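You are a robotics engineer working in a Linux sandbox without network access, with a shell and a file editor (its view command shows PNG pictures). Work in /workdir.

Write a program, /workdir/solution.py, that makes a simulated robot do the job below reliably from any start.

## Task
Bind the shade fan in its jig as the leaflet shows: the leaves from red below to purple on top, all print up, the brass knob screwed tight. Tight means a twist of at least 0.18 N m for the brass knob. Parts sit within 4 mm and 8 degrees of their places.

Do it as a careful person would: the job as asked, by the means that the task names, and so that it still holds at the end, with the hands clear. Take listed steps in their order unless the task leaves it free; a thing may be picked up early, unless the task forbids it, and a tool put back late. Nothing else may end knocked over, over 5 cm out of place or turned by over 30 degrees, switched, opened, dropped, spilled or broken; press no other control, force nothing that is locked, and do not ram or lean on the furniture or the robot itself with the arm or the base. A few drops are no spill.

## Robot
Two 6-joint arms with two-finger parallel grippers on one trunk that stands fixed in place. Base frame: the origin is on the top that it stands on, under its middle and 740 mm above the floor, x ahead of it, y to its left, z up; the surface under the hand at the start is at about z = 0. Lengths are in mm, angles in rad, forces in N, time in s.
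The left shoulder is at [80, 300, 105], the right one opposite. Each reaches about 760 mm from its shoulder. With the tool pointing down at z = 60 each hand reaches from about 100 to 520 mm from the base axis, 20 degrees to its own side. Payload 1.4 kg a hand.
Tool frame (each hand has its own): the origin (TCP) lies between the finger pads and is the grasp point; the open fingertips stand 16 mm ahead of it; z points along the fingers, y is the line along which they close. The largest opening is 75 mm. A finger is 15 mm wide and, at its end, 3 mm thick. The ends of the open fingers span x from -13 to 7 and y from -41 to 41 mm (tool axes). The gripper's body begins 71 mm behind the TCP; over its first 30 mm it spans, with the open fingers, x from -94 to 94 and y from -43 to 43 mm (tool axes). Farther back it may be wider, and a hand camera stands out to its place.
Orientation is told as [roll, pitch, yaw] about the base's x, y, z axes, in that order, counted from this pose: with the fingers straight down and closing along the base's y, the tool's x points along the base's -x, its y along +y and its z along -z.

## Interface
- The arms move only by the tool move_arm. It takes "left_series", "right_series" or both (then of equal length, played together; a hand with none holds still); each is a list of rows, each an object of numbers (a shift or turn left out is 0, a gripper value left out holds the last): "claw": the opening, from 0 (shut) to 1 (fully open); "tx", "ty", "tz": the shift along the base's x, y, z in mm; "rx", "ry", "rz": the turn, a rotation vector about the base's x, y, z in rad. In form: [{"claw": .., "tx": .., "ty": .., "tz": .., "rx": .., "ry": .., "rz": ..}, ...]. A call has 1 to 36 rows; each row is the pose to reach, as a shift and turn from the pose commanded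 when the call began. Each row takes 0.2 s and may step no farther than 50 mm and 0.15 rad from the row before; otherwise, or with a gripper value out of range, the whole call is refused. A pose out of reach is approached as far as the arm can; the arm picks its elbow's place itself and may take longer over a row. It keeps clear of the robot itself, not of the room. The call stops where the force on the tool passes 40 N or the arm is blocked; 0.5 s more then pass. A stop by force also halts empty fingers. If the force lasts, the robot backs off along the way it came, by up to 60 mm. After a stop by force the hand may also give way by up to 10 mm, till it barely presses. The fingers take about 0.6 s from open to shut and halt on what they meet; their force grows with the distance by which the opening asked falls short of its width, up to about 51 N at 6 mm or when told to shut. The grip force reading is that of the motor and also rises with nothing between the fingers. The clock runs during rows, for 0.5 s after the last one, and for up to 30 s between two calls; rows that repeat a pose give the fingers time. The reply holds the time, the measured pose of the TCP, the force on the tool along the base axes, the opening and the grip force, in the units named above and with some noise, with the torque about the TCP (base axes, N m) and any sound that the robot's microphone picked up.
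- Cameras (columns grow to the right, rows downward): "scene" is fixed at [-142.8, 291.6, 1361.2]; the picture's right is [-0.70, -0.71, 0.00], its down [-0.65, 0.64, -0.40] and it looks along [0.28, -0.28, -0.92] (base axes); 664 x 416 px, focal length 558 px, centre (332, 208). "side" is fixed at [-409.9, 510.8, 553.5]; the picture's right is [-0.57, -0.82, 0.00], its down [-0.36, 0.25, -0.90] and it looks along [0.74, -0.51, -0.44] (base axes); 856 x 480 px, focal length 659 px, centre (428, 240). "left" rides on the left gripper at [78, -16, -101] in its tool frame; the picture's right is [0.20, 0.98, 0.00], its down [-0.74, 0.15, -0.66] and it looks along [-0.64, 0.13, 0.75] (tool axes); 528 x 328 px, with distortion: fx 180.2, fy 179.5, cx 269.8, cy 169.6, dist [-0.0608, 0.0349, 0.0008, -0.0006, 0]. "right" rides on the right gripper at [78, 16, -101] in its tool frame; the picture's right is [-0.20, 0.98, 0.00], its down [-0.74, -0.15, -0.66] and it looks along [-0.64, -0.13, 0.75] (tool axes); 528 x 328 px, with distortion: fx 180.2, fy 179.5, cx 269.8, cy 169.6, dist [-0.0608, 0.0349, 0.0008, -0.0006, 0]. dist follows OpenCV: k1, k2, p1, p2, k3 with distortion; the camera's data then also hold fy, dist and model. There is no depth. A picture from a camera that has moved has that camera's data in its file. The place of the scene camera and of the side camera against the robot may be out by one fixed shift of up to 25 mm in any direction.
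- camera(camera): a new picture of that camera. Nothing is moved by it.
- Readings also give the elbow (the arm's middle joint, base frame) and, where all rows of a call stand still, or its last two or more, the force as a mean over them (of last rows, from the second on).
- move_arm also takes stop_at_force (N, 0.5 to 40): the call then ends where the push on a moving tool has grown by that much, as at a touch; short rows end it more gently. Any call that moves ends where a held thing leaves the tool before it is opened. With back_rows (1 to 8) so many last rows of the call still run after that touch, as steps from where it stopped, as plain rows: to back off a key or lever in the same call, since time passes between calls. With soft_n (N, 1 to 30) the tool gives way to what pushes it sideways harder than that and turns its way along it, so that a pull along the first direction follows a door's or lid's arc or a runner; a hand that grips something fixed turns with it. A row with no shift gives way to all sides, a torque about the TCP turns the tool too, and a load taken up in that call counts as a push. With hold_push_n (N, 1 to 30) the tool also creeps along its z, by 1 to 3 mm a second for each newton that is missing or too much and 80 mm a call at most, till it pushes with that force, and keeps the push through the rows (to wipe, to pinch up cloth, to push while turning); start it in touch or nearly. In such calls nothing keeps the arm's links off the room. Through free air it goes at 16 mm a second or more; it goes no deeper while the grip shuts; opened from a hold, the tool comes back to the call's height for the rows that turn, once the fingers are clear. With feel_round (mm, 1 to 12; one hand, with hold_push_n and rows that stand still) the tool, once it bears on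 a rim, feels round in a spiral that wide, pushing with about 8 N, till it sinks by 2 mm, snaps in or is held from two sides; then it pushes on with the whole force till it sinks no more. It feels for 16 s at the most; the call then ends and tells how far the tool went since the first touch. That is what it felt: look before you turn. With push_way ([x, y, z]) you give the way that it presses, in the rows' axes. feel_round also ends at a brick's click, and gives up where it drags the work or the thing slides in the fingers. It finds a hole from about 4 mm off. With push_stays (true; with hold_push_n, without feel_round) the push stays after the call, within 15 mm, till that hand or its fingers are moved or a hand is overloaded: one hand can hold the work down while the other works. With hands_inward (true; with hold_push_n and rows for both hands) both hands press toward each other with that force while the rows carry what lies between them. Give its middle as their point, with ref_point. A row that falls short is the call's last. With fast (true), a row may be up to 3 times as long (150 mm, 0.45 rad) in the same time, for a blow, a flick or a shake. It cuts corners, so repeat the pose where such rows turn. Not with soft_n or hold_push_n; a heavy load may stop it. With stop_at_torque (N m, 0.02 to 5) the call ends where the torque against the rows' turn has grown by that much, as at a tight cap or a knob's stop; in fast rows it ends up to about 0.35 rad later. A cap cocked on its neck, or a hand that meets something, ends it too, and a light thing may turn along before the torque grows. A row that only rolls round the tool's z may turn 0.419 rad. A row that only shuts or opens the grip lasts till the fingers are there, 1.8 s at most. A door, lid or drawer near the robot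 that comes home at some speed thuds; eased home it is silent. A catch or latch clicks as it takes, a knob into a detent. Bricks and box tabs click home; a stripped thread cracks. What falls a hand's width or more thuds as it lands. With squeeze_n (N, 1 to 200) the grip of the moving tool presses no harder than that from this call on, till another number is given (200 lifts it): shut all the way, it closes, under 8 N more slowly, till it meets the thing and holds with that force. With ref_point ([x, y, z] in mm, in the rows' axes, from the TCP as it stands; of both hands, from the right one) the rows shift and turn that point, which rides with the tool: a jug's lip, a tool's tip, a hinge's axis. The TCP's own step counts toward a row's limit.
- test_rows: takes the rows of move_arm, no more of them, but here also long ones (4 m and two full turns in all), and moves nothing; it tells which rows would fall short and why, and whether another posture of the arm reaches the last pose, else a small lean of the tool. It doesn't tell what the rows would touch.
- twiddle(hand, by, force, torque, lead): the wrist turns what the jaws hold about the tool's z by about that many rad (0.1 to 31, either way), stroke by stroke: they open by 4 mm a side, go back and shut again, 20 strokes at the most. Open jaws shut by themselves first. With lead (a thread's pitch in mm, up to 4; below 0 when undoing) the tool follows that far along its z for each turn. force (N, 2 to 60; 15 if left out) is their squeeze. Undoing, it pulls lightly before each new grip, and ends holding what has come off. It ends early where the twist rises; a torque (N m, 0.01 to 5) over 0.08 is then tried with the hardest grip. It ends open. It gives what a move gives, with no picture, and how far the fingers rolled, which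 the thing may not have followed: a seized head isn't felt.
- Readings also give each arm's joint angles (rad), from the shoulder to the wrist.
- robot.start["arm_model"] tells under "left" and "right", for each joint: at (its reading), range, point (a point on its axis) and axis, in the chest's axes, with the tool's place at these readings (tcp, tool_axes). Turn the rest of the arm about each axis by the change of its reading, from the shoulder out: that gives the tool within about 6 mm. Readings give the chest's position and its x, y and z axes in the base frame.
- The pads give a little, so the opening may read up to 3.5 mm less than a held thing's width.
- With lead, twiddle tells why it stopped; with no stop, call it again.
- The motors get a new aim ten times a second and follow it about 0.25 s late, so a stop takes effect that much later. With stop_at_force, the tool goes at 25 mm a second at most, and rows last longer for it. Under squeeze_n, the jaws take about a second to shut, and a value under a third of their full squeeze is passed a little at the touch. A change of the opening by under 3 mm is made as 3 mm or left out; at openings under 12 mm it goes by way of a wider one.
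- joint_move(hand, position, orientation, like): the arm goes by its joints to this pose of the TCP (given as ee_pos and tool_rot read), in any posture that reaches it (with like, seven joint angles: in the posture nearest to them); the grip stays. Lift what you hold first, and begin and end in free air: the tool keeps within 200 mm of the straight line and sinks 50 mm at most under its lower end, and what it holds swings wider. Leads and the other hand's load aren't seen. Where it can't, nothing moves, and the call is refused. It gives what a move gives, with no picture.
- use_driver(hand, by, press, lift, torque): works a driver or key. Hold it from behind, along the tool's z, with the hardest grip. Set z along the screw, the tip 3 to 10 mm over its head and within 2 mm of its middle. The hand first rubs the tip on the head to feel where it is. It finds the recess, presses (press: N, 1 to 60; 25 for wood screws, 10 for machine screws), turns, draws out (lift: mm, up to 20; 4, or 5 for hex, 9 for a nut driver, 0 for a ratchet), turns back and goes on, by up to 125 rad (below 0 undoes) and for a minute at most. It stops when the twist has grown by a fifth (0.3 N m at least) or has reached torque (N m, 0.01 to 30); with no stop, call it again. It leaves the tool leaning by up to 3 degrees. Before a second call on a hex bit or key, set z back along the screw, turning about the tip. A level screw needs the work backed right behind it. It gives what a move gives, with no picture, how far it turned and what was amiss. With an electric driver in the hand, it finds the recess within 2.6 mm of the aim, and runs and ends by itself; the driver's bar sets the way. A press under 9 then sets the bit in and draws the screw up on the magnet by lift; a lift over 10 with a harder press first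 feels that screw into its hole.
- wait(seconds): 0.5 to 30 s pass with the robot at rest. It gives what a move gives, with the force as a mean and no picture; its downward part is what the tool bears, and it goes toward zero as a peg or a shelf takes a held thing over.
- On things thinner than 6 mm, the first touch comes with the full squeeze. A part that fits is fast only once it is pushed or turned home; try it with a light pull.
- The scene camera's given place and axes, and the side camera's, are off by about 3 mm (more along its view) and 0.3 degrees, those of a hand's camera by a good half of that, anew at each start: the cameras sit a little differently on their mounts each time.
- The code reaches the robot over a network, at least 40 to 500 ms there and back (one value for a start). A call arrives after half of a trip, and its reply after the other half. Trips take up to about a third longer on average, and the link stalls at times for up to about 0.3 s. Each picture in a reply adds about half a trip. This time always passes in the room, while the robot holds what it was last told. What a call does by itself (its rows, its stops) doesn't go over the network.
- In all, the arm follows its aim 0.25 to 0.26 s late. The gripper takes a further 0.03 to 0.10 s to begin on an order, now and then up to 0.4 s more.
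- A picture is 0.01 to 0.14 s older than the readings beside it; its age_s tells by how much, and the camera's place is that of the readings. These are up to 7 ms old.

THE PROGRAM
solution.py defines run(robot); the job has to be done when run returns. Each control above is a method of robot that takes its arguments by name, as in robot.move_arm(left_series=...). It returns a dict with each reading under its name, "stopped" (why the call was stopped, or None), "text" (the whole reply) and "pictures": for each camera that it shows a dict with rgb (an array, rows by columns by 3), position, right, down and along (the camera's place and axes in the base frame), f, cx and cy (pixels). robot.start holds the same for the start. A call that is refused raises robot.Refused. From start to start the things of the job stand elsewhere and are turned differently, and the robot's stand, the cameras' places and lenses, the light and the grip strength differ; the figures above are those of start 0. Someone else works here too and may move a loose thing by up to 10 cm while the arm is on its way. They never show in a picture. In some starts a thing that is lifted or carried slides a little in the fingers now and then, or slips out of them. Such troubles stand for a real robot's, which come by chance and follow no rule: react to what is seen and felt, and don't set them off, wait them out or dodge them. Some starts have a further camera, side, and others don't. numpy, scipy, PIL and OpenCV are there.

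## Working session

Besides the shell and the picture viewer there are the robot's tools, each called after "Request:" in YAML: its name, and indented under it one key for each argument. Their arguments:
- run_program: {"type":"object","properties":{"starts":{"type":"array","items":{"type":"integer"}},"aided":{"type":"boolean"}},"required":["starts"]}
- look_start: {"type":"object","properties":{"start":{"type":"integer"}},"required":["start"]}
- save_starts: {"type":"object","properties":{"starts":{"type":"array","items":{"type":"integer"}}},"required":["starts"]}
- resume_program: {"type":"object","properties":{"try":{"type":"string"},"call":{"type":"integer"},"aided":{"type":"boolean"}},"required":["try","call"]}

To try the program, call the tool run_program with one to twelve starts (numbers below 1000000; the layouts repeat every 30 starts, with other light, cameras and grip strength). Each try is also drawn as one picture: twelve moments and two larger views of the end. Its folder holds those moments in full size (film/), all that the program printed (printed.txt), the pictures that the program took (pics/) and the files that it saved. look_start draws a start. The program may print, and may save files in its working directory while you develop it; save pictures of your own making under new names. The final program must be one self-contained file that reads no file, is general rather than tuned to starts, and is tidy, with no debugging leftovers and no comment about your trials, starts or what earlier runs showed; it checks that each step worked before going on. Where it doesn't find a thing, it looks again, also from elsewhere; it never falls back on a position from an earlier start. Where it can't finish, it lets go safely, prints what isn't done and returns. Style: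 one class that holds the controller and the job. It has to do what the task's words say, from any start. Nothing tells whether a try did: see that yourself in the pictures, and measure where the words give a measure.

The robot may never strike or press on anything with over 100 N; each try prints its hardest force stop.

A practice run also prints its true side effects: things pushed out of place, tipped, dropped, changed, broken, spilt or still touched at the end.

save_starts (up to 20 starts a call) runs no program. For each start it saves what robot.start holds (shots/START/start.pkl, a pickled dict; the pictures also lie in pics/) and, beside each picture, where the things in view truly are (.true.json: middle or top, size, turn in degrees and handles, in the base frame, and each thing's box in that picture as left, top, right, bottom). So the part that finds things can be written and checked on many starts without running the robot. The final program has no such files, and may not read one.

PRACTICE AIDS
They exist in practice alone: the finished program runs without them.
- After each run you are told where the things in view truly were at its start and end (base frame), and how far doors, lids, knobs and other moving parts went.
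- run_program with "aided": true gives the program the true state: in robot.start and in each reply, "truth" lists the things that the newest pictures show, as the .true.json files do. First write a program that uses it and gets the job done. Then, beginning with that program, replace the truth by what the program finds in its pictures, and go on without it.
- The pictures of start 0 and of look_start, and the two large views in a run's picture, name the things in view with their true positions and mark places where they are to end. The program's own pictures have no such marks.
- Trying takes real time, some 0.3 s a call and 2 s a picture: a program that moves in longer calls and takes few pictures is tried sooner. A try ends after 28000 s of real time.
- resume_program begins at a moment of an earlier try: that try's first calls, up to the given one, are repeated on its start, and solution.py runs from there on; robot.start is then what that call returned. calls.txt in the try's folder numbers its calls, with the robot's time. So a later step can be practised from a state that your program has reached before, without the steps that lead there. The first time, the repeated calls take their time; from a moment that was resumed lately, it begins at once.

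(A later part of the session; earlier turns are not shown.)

```bash
cd /workdir && sed -n '/BEGIN knob/,$p' runs/021_start6/log.txt | grep -av "  fit\|DIP" | cut -c1-250 | head -48
```

```text
417 800 BEGIN knob
423 822 LOCATED knob right [112.4 -98.5  -2.8   1.9  -1.1  -0. ] TRUE [103.0, -100.0, 7.0] -116.0 tilt 0 z [0.0, 13.0]
425 822 PLAN knob right [   0.    0.   16. -180.    0. -135.] True
450 858 STROKE 21 [array([0., 0., 0.]), array([ 3.4, -1.1, -3.1]), array([ 4.2, -4. , -4.5]), array([ 2.3, -8.5, -4.4]), array([ -2.3, -14.7,  -2.6])]
450 858   post [-62.5   0.7  67. ]
461 878 STOPPED move_arm stopped in row 3 (right hand): the held thing left the tool; the commanded pose is now the measured one
461 880 TROUBLE knob RuntimeError('the arm stopped: stopped in row 3 (right hand): the held thing left the tool; the commanded pose is now the measured one') @ ['take', 'take', 'rise', 'move', 'play']
462 881   END [-0.03, 0.04, 0.01] [-0.6, 0.3, 0.0] 0.00
467 889 LOCATED jig right [ 313.4 -120.2   -1.5    0.4   -0.4  -83.2] TRUE [305.0, -120.0, 32.0] -90.0 tilt 0 z [0.0, 64.0]
467 889 BEGIN knob
470 892 LOCATED knob right [  99.2 -108.7   -1.9    2.6   -0.5   -0. ] TRUE [90.0, -111.0, 7.0] -114.0 tilt 0 z [0.0, 13.0]
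472 892 PLAN knob right [   0.    0.   16.  180.    0. -150.] True
497 927 STROKE 21 [array([0., 0., 0.]), array([ 3.8, -1.6, -3. ]), array([ 4.8, -4.7, -4.4]), array([ 2.9, -9.1, -4.3]), array([ -1.8, -14.9,  -2.7])]
497 927   post [-62.5   1.2  67. ]
509 950 TOOK knob 26.30 [ 0.1 -0.4 -4.4  0.3 -1.7 -0.3]
513 957   watch knob [ 0.7 -1.2 19. ] [-61.8  -0.   86.   -0.8   0.2 174.4] held [   1.6    0.1   17.9  179.9    2.  -149.8] [-0.1, 0.6, -1.1] TRUE [305.0, -58.0, 93.0] -23.0 tilt 1 z [86.0, 100.0]
515 961   watch knob [ 3.7 -5.6  0.6] [-58.8  -4.4  67.6   0.2  -0.2 174.2] held [   1.2   -0.1   18.7 -179.9    1.9 -149.7] [-0.3, 0.6, -0.4] TRUE [301.0, -62.0, 75.0] -23.0 tilt 0 z [69.0, 82.0]
517 965   watch knob [ 3.8 -6.2  2.5] [-58.7  -5.   69.5   0.1  -0.4 174.3] held [   1.    -0.2   19.1 -179.7    1.7 -149.7] [-0.6, -0.7, 0.0] TRUE [300.0, -62.0, 77.0] -23.0 tilt 1 z [71.0, 84.0]
519 967   watch knob [ 4.4 -6.3 -1.7] [-58.1  -5.1  65.3   0.4   0.7 174.3] held [   1.    -0.1   19.  -179.6    2.1 -149.7] [0.4, -0.6, 1.8] TRUE [300.0, -62.0, 73.0] -23.0 tilt 1 z [67.0, 80.0]
519 967   TOUCH [ 4.1 -6.4] [ 4.4 -6.3 -1.7] 64.28
521 970   watch knob [ 4.9 -7.   2.5] [-57.6  -5.8  69.5   1.    1.3 174.3] held [   0.8   -0.2   19.4 -179.5    1.9 -149.7] [0.0, -0.4, -1.1] TRUE [300.0, -63.0, 78.0] -23.0 tilt 2 z [71.0, 85.0]
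523 974   watch knob [ 0.2 -2.2  2.9] [-62.3  -1.   69.9   0.2  -1.  174.4] held [   0.5   -0.3   19.8 -179.5    1.  -149.7] [-0.7, -1.0, -1.4] TRUE [305.0, -59.0, 79.0] -23.0 tilt 1 z [72.0, 85.0]
525 977   watch knob [-0.9  0.8  3.9] [-63.4   2.   70.9  -1.1   0.  174.4] held [   0.6   -0.2   19.6 -179.8    1.8 -149.7] [0.7, 0.1, -0.2] TRUE [307.0, -58.0, 80.0] -23.0 tilt 2 z [73.0, 87.0]
527 980   watch knob [-0.8 -0.5 -4.7] [-63.3   0.7  62.3   0.7  -0.2 174.5] held [   1.3    0.    19.  -179.7    0.3 -149.8] [-0.4, 0.5, -0.1] TRUE [306.0, -57.0, 70.0] -23.0 tilt 0 z [64.0, 77.0]
527 980   TOUCH [-0.6  0.4] [-0.8 -0.5 -4.7] 63.74
529 983   watch knob [-1.2 -0.2  0.8] [-63.7   1.   67.8   1.8  -1.5 174.4] held [   2.     0.4   18.4 -179.6   -1.6 -149.8] [-1.5, -1.5, -2.8] TRUE [307.0, -56.0, 75.0] -23.0 tilt 2 z [68.0, 82.0]
531 986   watch knob [-1.2 -0.4  0.7] [-63.7   0.8  67.7   0.8  -2.  174.3] held [   2.3    0.5   18.3 -179.8   -3.1 -149.8] [0.4, 0.1, -1.8] TRUE [306.0, -57.0, 75.0] -23.0 tilt 2 z [68.0, 82.0]
533 990   watch knob [-0.6 -0.1  1.7] [-63.1   1.1  68.7   0.6  -2.4 174. ] held [   2.7    0.7   18.1  179.8   -5.1 -149.7] [0.2, -0.1, -1.1] TRUE [306.0, -57.0, 76.0] -23.0 tilt 2 z [69.0, 83.0]
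535 994   watch knob [-0.2 -0.   4.1] [-62.7   1.1  71.1   0.6  -3.5 174.2] held [   3.2    1.    18.1  179.5   -8.5 -149.7] [0.0, -0.5, -1.1] TRUE [307.0, -58.0, 79.0] -22.0 tilt 3 z [71.0, 86.0]
537 997   watch knob [-0.5 -0.1 -2.9] [-63.    1.1  64.1   1.   -1.6 174.5] held [   2.9    0.8   18.4  179.6   -7.7 -149.7] [-0.7, -0.1, -0.8] TRUE [307.0, -57.0, 72.0] -22.0 tilt 1 z [65.0, 79.0]
537 997   TOUCH [ 0.1 -0.7] [-0.5 -0.1 -2.9] 63.36
539 999   watch knob [-0.8 -0.1  2.6] [-63.3   1.1  69.6   0.9  -2.7 174.4] held [   3.2    1.    18.3  179.3   -8.9 -149.7] [-0.9, -1.4, -2.4] TRUE [307.0, -57.0, 77.0] -22.0 tilt 3 z [70.0, 84.0]
541 1003   watch knob [-0.5 -0.   2.5] [-63.    1.2  69.5   0.7  -2.7 174.3] held [   3.7    1.2   18.   179.2  -11.2 -149.6] [-0.2, -0.9, -1.9] TRUE [307.0, -57.0, 77.0] -22.0 tilt 3 z [69.0, 84.0]
543 1007   watch knob [0.6 0.3 4.3] [-61.9   1.5  71.3   0.8  -2.7 174.3] held [   4.3    1.3   17.6  179.1  -13.6 -149.6] [-0.8, -0.9, -2.0] TRUE [308.0, -58.0, 78.0] -22.0 tilt 4 z [70.0, 86.0]
545 1010   watch knob [-0.1  0.2 -1.9] [-62.6   1.4  65.1   1.7  -1.9 174.6] held [   4.     1.3   18.3  179.4  -13.9 -149.6] [-0.6, 0.7, 0.4] TRUE [308.0, -58.0, 73.0] -22.0 tilt 2 z [66.0, 80.0]
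545 1010   TOUCH [0.7 0. ] [-0.1  0.2 -1.9] 65.35
547 1012   watch knob [-0.3 -0.1  2.6] [-62.8   1.1  69.6   2.2  -2.6 174.5] held [   4.3    1.4   18.   179.9  -14.9 -149.7] [-1.3, -1.0, -2.4] TRUE [308.0, -57.0, 77.0] -22.0 tilt 3 z [69.0, 84.0]
549 1016   watch knob [-1.  -0.6  2.1] [-63.5   0.6  69.1   1.3  -1.5 174.2] held [   4.4    1.6   18.1 -179.7  -16.5 -149.8] [-0.4, 0.1, -2.2] TRUE [307.0, -57.0, 76.0] -22.0 tilt 2 z [69.0, 84.0]
551 1020   watch knob [ 0.1 -0.5  4.3] [-62.4   0.7  71.3   0.3  -1.2 174.3] held [   5.1    1.8   16.9 -179.9  -17.2 -149.8] [-0.7, -0.2, -2.5] TRUE [307.0, -57.0, 78.0] -22.0 tilt 3 z [70.0, 85.0]
553 1024   watch knob [ 0.6 -0.3  6. ] [-61.9   0.8  73.   -0.2  -0.8 174.3] held [   5.4    1.9   16.  -179.9  -17.7 -149.8] [-0.5, -0.9, -3.5] TRUE [307.0, -57.0, 79.0] -22.0 tilt 3 z [71.0, 86.0]
555 1026   watch knob [-0.3 -0.  -3. ] [-62.8   1.2  64.    1.3  -0.  174.6] held [   4.9    1.8   17.5 -179.7  -18.5 -149.8] [-2.4, 0.5, 0.1] TRUE [307.0, -57.0, 71.0] -21.0 tilt 1 z [64.0, 78.0]
555 1026   TOUCH [ 0.5 -0.5] [-0.3 -0.  -3. ] 63.55
557 1029   watch knob [-0.9  0.9  2.4] [-63.4   2.1  69.4   1.7  -0.2 174.6] held [   5.2    1.9   16.8 -179.8  -18.8 -149.8] [-1.9, -2.2, -3.3] TRUE [308.0, -56.0, 75.0] -21.0 tilt 2 z [68.0, 83.0]
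559 1033   watch knob [-0.3 -0.4  3.5] [-62.8   0.8  70.5  -0.2  -0.7 174.3] held [   5.3    1.9   16.6 -179.8  -18.9 -149.8] [-0.9, -0.2, -2.5] TRUE [307.0, -57.0, 77.0] -21.0 tilt 3 z [69.0, 84.0]
561 1036   watch knob [-0.2  0.7  3.9] [-62.7   1.8  70.9   0.1  -0.3 174.3] held [   5.4    2.    16.3 -179.9  -18.9 -149.8] [-1.2, -0.8, -1.7] TRUE [307.0, -57.0, 77.0] -21.0 tilt 3 z [70.0, 85.0]
563 1040   watch knob [0.  0.8 4.4] [-62.5   2.   71.4  -0.1  -0.4 174.2] held [   5.4    2.    16.1 -179.9  -19.1 -149.8] [-1.1, 3.8, -0.7] TRUE [307.0, -58.0, 78.0] -21.0 tilt 3 z [70.0, 85.0]
565 1044   watch knob [-0.1  1.   4.8] [-62.6   2.2  71.8  -0.   -0.5 174.6] held [   5.5    2.1   16.  -179.9  -19.2 -149.8] [-0.1, 1.2, -1.7] TRUE [307.0, -58.0, 78.0] -21.0 tilt 3 z [71.0, 86.0]
567 1047   watch knob [ 0.4  0.5 -0.9] [-62.1   1.7  66.1  -0.    0.7 174.9] held [   5.2    1.9   16.7 -180.   -18.9 -149.8] [-3.0, 0.3, 0.2] TRUE [307.0, -58.0, 73.0] -21.0 tilt 1 z [66.0, 80.0]
```

```bash
cd /workdir && cat > t30.py <<'E'
import re,glob,sys
import numpy as np
for f in sorted(sum([glob.glob(f'runs/{a}*/log.txt') for a in sys.argv[1:]],[])):
    last=None;prev=None;n=0
    for l in open(f):
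        if 'watch knob' in l: prev,last=last,l
        if 'BEGIN' in l: n=0
        if 'DIP' in l: dip=l.split('DIP')[1].strip()
        if 'TOUCH' in l and last and l.split()[0]==last.split()[0]:
            n+=1
            if n>5: continue
            m=re.search(r'TOUCH \[(.*?)\] \[(.*?)\] (\S+)',l);t=re.search(r'TRUE \[(.*?)\].*z \[(.*?),',last);tp=re.search(r'TRUE \[(.*?)\].*z \[(.*?),',prev)
            pv=re.search(r'watch knob \[(.*?)\]',prev)[1].split()
            h=re.search(r'held \[(.*?)\]',last)[1].split()
            print(f[5:-8],l.split()[0],n,'xy',m[2].split()[:2],'vis',m[2].split()[2],'joint',m[3],'true',t[1] if t else None,'| before vis',pv[2],'true',tp[1].split()[2] if tp else None,'dip',dip,'heldz',h[2],h[4])
        if 'THREADED knob' in l: print('    threaded')
E
python3 t30.py 021 018_start15 018_start4 018_start3 | cut -c1-200
```

```text
018_start15 627 1 xy ['-0.9', '6.6'] vis -2.2 joint 67.43 true 170.0, 388.0, 73.0 | before vis 5.4 true 81.0 dip 12.93 [0.1, -0.6, 9.6] heldz 17. 3.6
018_start15 633 2 xy ['1.', '-0.2'] vis -1.5 joint 67.58 true 170.0, 381.0, 73.0 | before vis 2.3 true 76.0 dip 9.76 [1.0, 0.5, 7.5] heldz 17. 3.6
018_start15 643 3 xy ['-1.2', '0.3'] vis -3.1 joint 64.92 true 168.0, 382.0, 70.0 | before vis 3.9 true 77.0 dip 11.38 [0.8, -1.3, 8.0] heldz 16.7 2.9
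    threaded
018_start3 406 1 xy ['5.6', '4.4'] vis 1.2 joint 67.05 true 281.0, -205.0, 73.0 | before vis 4.7 true 77.0 dip 12.25 [-1.6, -0.3, 7.1] heldz 17.2 2.5
018_start3 418 2 xy ['-0.5', '-1.4'] vis 1.6 joint 66.85 true 288.0, -202.0, 73.0 | before vis 3.1 true 75.0 dip 10.57 [-1.8, -0.6, 8.5] heldz 17.4 2.5
018_start3 426 3 xy ['0.3', '-0.3'] vis 1.6 joint 66.76 true 287.0, -203.0, 73.0 | before vis 4.9 true 76.0 dip 12.36 [-2.3, -0.3, 7.2] heldz 17.3 2.6
018_start3 432 4 xy ['-0.5', '0.7'] vis -1.5 joint 63.70 true 288.0, -204.0, 70.0 | before vis 4.5 true 76.0 dip 12.00 [-2.1, -0.5, 4.7] heldz 17.2 2.7
    threaded
018_start3 603 1 xy ['5.8', '4.2'] vis 2.4 joint 69.44 true 282.0, -207.0, 76.0 | before vis 3.7 true 76.0 dip 11.24 [-1.9, 1.6, 8.8] heldz 17.7 -4.3
018_start3 627 2 xy ['3.', '4.2'] vis 2.3 joint 69.13 true 285.0, -208.0, 76.0 | before vis 3.4 true 76.0 dip 10.86 [-7.9, -2.2, 8.4] heldz 17.9 -4.7
018_start3 639 3 xy ['-1.3', '-0.4'] vis 2.2 joint 70.12 true 289.0, -205.0, 76.0 | before vis 4.1 true 78.0 dip 11.62 [-2.7, -1.5, 5.6] heldz 17.5 -5.
018_start3 651 4 xy ['-0.3', '-0.3'] vis 2. joint 70.18 true 288.0, -205.0, 76.0 | before vis 4.4 true 78.0 dip 11.92 [-2.4, 0.6, 4.5] heldz 17.6 -5.5
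018_start3 667 5 xy ['1.', '-0.6'] vis 2.3 joint 70.18 true 287.0, -204.0, 76.0 | before vis 4.7 true 77.0 dip 12.17 [-3.4, 0.4, 5.6] heldz 17.4 -5.7
018_start3 963 1 xy ['2.8', '4.5'] vis 4.8 joint 69.97 true 283.0, -207.0, 76.0 | before vis 5.3 true 77.0 dip 12.75 [-2.3, -2.0, 9.9] heldz 16.6 3.8
018_start3 987 2 xy ['-3.5', '-3.9'] vis 4.3 joint 69.74 true 291.0, -202.0, 76.0 | before vis 5.1 true 76.0 dip 12.63 [-2.2, 0.5, 11.7] heldz 16.9 4.6
018_start3 1003 3 xy ['-1.4', '-1.6'] vis 4.7 joint 69.65 true 289.0, -203.0, 77.0 | before vis 4.9 true 76.0 dip 12.35 [-0.1, 0.1, 12.2] heldz 16.6 5.7
018_start3 1027 4 xy ['-5.', '4.'] vis 4.6 joint 69.08 true 292.0, -210.0, 77.0 | before vis 6.6 true 76.0 dip 14.06 [0.4, 1.8, 27.4] heldz 16. -23.3
018_start3 1047 5 xy ['0.6', '0.2'] vis 3.9 joint 69.47 true 287.0, -204.0, 77.0 | before vis 4.5 true 76.0 dip 12.05 [2.3, -1.6, 28.0] heldz 16.2 -24.3
018_start3 1456 1 xy ['5.6', '3.2'] vis 2.5 joint 68.13 true 302.0, -200.0, 76.0 | before vis 3.8 true 77.0 dip 11.31 [-2.0, -1.9, 6.9] heldz 17.1 28.9
018_start3 1646 1 xy ['2.9', '3.6'] vis 1.4 joint 67.68 true 305.0, -199.0, 71.0 | before vis 2.8 true 71.0 dip 10.30 [-1.4, -0.1, 7.8] heldz 18.1 -23.5
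018_start3 1660 2 xy ['-2.3', '1.8'] vis 0.6 joint 67.52 true 310.0, -199.0, 71.0 | before vis 3.9 true 74.0 dip 11.42 [-1.0, 0.3, 2.5] heldz 18.7 -26.7
018_start3 1668 3 xy ['-2.', '2.9'] vis 0. joint 66.99 true 309.0, -200.0, 70.0 | before vis 4.4 true 74.0 dip 11.93 [-0.4, -1.3, 0.9] heldz 19.1 -27.6
018_start3 1676 4 xy ['0.3', '0.8'] vis -0.7 joint 66.34 true 307.0, -198.0, 71.0 | before vis 2.7 true 73.0 dip 10.17 [-1.0, -0.6, 1.9] heldz 20. -28.5
018_start3 1686 5 xy ['-0.1', '2.'] vis -0.2 joint 66.60 true 307.0, -199.0, 71.0 | before vis 3.6 true 74.0 dip 11.07 [0.0, -0.9, 0.4] heldz 19.9 -29.
018_start3 1794 1 xy ['4.7', '2.7'] vis 1.4 joint 67.99 true 302.0, -201.0, 77.0 | before vis 3. true 77.0 dip 10.53 [-3.2, -1.4, 5.2] heldz 18.5 24.9
018_start3 1804 2 xy ['-0.8', '-3.'] vis 2.9 joint 67.79 true 309.0, -195.0, 76.0 | before vis 4.1 true 77.0 dip 11.58 [-1.1, -1.3, 6.5] heldz 17.5 28.7
018_start3 1820 3 xy ['-0.2', '-1.7'] vis 4.2 joint 67.94 true 307.0, -195.0, 76.0 | before vis 4.7 true 77.0 dip 12.17 [-1.3, -1.0, 5.5] heldz 16.3 33.1
018_start3 1907 1 xy ['4.4', '1.7'] vis 3. joint 68.50 true 304.0, -199.0, 75.0 | before vis 3. true 75.0 dip 10.49 [-2.4, -1.0, 5.6] heldz 17.7 1.9
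018_start3 1923 2 xy ['0.6', '-2.6'] vis 2.6 joint 68.76 true 309.0, -197.0, 76.0 | before vis 2.8 true 76.0 dip 10.29 [-2.2, 2.0, 5.0] heldz 17.8 2.
018_start3 1943 3 xy ['-1.', '-1.7'] vis 3.8 joint 69.49 true 310.0, -198.0, 76.0 | before vis 3.9 true 76.0 dip 11.42 [-2.4, 0.3, 5.3] heldz 17.7 2.5
018_start3 1949 4 xy ['-0.5', '-0.'] vis 3.4 joint 69.02 true 309.0, -199.0, 76.0 | before vis 3.7 true 76.0 dip 11.17 [-3.5, -0.6, 6.5] heldz 17.8 2.8
018_start3 1959 5 xy ['0.3', '-0.5'] vis 3. joint 68.94 true 309.0, -199.0, 76.0 | before vis 3.4 true 76.0 dip 10.93 [-2.7, -0.6, 4.6] heldz 17.9 3.
018_start3 2199 1 xy ['5.1', '1.7'] vis 3.5 joint 68.97 true 304.0, -200.0, 77.0 | before vis 4.4 true 77.0 dip 11.87 [-1.1, 1.2, 8.8] heldz 18.8 1.2
018_start3 2221 2 xy ['-1.8', '-1.8'] vis 3. joint 68.73 true 312.0, -199.0, 76.0 | before vis 4.2 true 77.0 dip 11.71 [-1.9, -0.9, 7.9] heldz 18.9 1.1
018_start3 2235 3 xy ['-1.', '-1.4'] vis 3.9 joint 68.75 true 312.0, -199.0, 77.0 | before vis 5.1 true 77.0 dip 12.62 [-1.5, 1.4, 9.3] heldz 18.8 1.1
018_start3 2257 4 xy ['-0.5', '0.9'] vis 3.4 joint 68.52 true 310.0, -201.0, 76.0 | before vis 4.3 true 77.0 dip 11.82 [-2.0, 1.0, 9.8] heldz 18.9 0.9
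018_start3 2275 5 xy ['0.5', '0.5'] vis 3.5 joint 68.52 true 310.0, -201.0, 76.0 | before vis 4.2 true 77.0 dip 11.71 [-2.6, 0.6, 10.0] heldz 18.8 1.
018_start3 2544 1 xy ['5.1', '2.'] vis 2.8 joint 68.53 true 303.0, -200.0, 76.0 | before vis 3. true 76.0 dip 10.53 [-1.0, 0.6, 9.8] heldz 18.6 2.2
018_start3 2568 2 xy ['-2.5', '-2.3'] vis 3.2 joint 68.22 true 311.0, -198.0, 76.0 | before vis 3.6 true 76.0 dip 11.07 [-1.5, -0.3, 8.2] heldz 18.5 1.7
018_start3 2574 3 xy ['-0.5', '-1.1'] vis 3.6 joint 68.15 true 309.0, -198.0, 76.0 | before vis 3.5 true 76.0 dip 11.04 [-1.0, -0.2, 8.3] heldz 18.6 1.7
018_start3 2584 4 xy ['0.5', '-0.1'] vis 3.2 joint 68.20 true 308.0, -199.0, 76.0 | before vis 3.8 true 76.0 dip 11.27 [-2.2, 0.4, 8.4] heldz 18.6 1.6
018_start3 2596 5 xy ['0.3', '-0.6'] vis 3.1 joint 68.44 true 308.0, -199.0, 76.0 | before vis 3.5 true 76.0 dip 11.02 [-2.4, 0.5, 6.9] heldz 18.5 1.7
018_start3 2842 1 xy ['2.3', '-3.'] vis 2.2 joint 65.76 true 308.0, -196.0, 76.0 | before vis 5. true 76.0 dip 12.46 [0.6, 5.3, 25.4] heldz 19.3 -18.
018_start3 2866 2 xy ['-1.9', '5.7'] vis 5.5 joint 68.30 true 310.0, -204.0, 77.0 | before vis 5.5 true 76.0 dip 13.02 [-3.5, 4.3, 27.0] heldz 15.6 -20.5
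018_start3 2958 1 xy ['5.7', '1.'] vis 2.4 joint 68.78 true 303.0, -189.0, 76.0 | before vis 3. true 76.0 dip 10.46 [-2.3, -0.6, 13.4] heldz 17.2 2.1
018_start3 2982 2 xy ['-3.5', '-0.8'] vis 3.2 joint 68.80 true 311.0, -190.0, 76.0 | before vis 3.4 true 76.0 dip 10.88 [-3.8, -0.5, 9.0] heldz 17.3 2.3
018_start3 2996 3 xy ['-1.3', '-1.2'] vis 2.9 joint 68.45 true 309.0, -189.0, 76.0 | before vis 3.4 true 76.0 dip 10.88 [-1.7, 0.1, 8.5] heldz 17.7 2.5
018_start3 3010 4 xy ['0.9', '-0.3'] vis 2.6 joint 68.75 true 307.0, -190.0, 76.0 | before vis 3.1 true 76.0 dip 10.62 [-1.9, -1.0, 5.9] heldz 17.8 2.7
018_start3 3016 5 xy ['-0.1', '0.3'] vis 2.3 joint 68.60 true 308.0, -190.0, 76.0 | before vis 3. true 76.0 dip 10.49 [-2.6, 0.0, 6.7] heldz 17.8 2.7
018_start4 528 1 xy ['4.9', '-7.'] vis -1.7 joint 64.04 true 297.0, -63.0, 73.0 | before vis 3.7 true 79.0 dip 11.18 [-1.6, -1.5, 1.2] heldz 19.2 1.2
018_start4 542 2 xy ['1.', '-0.1'] vis -1.6 joint 63.87 true 304.0, -59.0, 73.0 | before vis 3.7 true 79.0 dip 11.21 [-1.1, -1.9, 2.3] heldz 19.3 1.3
018_start4 554 3 xy ['-0.7', '-0.4'] vis -3.3 joint 62.24 true 304.0, -57.0, 72.0 | before vis 4.4 true 80.0 dip 11.93 [-1.0, -0.5, -0.2] heldz 19.2 1.1
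    threaded
021_start1 775 1 xy ['3.7', '-7.7'] vis -1.4 joint 66.06 true 297.0, -60.0, 73.0 | before vis 4.9 true 80.0 dip 12.40 [-1.8, -0.6, 3.3] heldz 17.5 3.3
021_start1 787 2 xy ['-0.8', '-0.5'] vis -4.2 joint 63.70 true 304.0, -55.0, 70.0 | before vis 4.9 true 79.0 dip 12.39 [-1.8, -2.3, 1.5] heldz 17.1 3.1
    threaded
021_start10 671 1 xy ['2.9', '-4.6'] vis -0.6 joint 64.95 true 233.0, -72.0, 73.0 | before vis 4.2 true 77.0 dip 11.67 [-1.9, -1.4, 4.4] heldz 18. -0.2
021_start10 681 2 xy ['-0.2', '0.1'] vis -3.9 joint 61.24 true 238.0, -69.0, 70.0 | before vis 4.1 true 78.0 dip 11.58 [-1.3, -2.3, 2.1] heldz 18.6 -1.9
    threaded
021_start12 716 1 xy ['5.1', '-4.7'] vis 3.4 joint 72.65 true 295.0, -74.0, 73.0 | before vis 3.5 true 73.0 dip 11.00 [-1.7, -1.3, 5.6] heldz 15.9 1.8
021_start12 728 2 xy ['-0.5', '0.4'] vis 3.7 joint 73.04 true 301.0, -69.0, 73.0 | before vis 3.9 true 73.0 dip 11.40 [-1.2, -0.1, 6.8] heldz 15.5 1.9
021_start12 742 3 xy ['-1.', '-0.9'] vis 3.2 joint 72.57 true 300.0, -69.0, 73.0 | before vis 3.9 true 73.0 dip 11.44 [-2.0, -1.0, 5.7] heldz 15.8 2.
021_start12 756 4 xy ['1.6', '-0.3'] vis 3.7 joint 73.02 true 301.0, -71.0, 73.0 | before vis 3.6 true 73.0 dip 11.07 [-1.8, -0.7, 5.2] heldz 15.5 2.1
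021_start12 768 5 xy ['0.2', '-0.9'] vis 3.8 joint 72.70 true 301.0, -69.0, 73.0 | before vis 4.6 true 73.0 dip 12.14 [-0.3, -0.9, 4.9] heldz 15.6 2.1
    threaded
021_start13 562 1 xy ['6.3', '-2.5'] vis -0.2 joint 67.38 true 311.0, 289.0, 74.0 | before vis 2.3 true 76.0 dip 9.77 [-3.1, 0.5, 5.6] heldz 16.1 0.3
021_start13 570 2 xy ['-0.7', '-0.5'] vis -3.8 joint 64.93 true 318.0, 286.0, 71.0 | before vis 3.7 true 77.0 dip 11.17 [-1.7, 0.5, 2.6] heldz 16.1 -0.8
    threaded
021_start15 660 1 xy ['-6.8', '-3.2'] vis -2. joint 61.98 true 161.0, 378.0, 74.0 | before vis 5.6 true 79.0 dip 13.11 [-2.4, 1.4, 10.2] heldz 17.9 -8.8
021_start15 670 2 xy ['0.3', '-0.3'] vis -2.1 joint 58.68 true 168.0, 381.0, 70.0 | before vis 4. true 76.0 dip 11.53 [-1.7, 1.0, 4.6] heldz 17.9 -11.8
    threaded
021_start18 603 1 xy ['5.', '0.1'] vis 3.3 joint 74.78 true 304.0, -60.0, 74.0 | before vis 3.5 true 74.0 dip 11.02 [-2.5, -1.5, 4.3] heldz 12.4 -19.8
021_start18 621 2 xy ['0.1', '0.6'] vis -1.2 joint 71.34 true 307.0, -55.0, 70.0 | before vis 4.5 true 76.0 dip 11.99 [-0.1, -1.9, 1.6] heldz 12.9 -21.5
    threaded
021_start2 973 1 xy ['8.', '-3.5'] vis 0.9 joint 60.11 true 300.0, -163.0, 73.0 | before vis 4. true 77.0 dip 11.52 [-3.5, -1.5, 6.0] heldz 18.1 -4.2
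021_start2 983 2 xy ['-0.9', '0.5'] vis -2.4 joint 60.34 true 304.0, -155.0, 70.0 | before vis 4.6 true 76.0 dip 12.10 [-2.8, 0.0, 6.1] heldz 18.2 -4.4
021_start2 995 3 xy ['-0.8', '-0.3'] vis -3.2 joint 57.56 true 303.0, -155.0, 71.0 | before vis 5.7 true 80.0 dip 13.17 [0.2, 0.4, 2.7] heldz 18.1 -5.
    threaded
021_start26 545 1 xy ['2.7', '-8.2'] vis -2.7 joint 68.55 true 158.0, -77.0, 73.0 | before vis 4.4 true 79.0 dip 11.90 [-0.7, -1.2, 3.3] heldz 19.8 -17.6
021_start26 561 2 xy ['-0.1', '-1.9'] vis -5.6 joint 66.28 true 162.0, -72.0, 74.0 | before vis 5.1 true 83.0 dip 12.61 [-0.9, -0.9, 2.6] heldz 22.5 -22.6
    threaded
021_start6 519 1 xy ['4.4', '-6.3'] vis -1.7 joint 64.28 true 300.0, -62.0, 73.0 | before vis 2.5 true 77.0 dip 9.97 [0.4, -0.6, 1.8] heldz 19. 2.1
021_start6 527 2 xy ['-0.8', '-0.5'] vis -4.7 joint 63.74 true 306.0, -57.0, 70.0 | before vis 3.9 true 80.0 dip 11.44 [-0.4, 0.5, -0.1] heldz 19. 0.3
021_start6 537 3 xy ['-0.5', '-0.1'] vis -2.9 joint 63.36 true 307.0, -57.0, 72.0 | before vis 4.1 true 79.0 dip 11.56 [-0.7, -0.1, -0.8] heldz 18.4 -7.7
021_start6 545 4 xy ['-0.1', '0.2'] vis -1.9 joint 65.35 true 308.0, -58.0, 73.0 | before vis 4.3 true 78.0 dip 11.76 [-0.6, 0.7, 0.4] heldz 18.3 -13.9
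021_start6 555 5 xy ['-0.3', '-0.'] vis -3. joint 63.55 true 307.0, -57.0, 71.0 | before vis 6. true 79.0 dip 13.51 [-2.4, 0.5, 0.1] heldz 17.5 -18.5
```

```bash
cd /workdir && wc -l src/*.py && ls runs | tail -20
```

```text
  118 src/a_geo.py
  290 src/b_vis.py
  152 src/c_find.py
  915 src/d_job.py
   12 src/x_dev.py
  105 src/x_exp1.py
   24 src/x_knob.py
  102 src/x_run.py
   16 src/x_self.py
 1734 total
016_start9
017_start0
018_start1
018_start15
018_start2
018_start3
018_start4
018_start6
019_start2
020_start2
021_start1
021_start10
021_start12
021_start13
021_start15
021_start18
021_start2
021_start26
021_start3
021_start6
```

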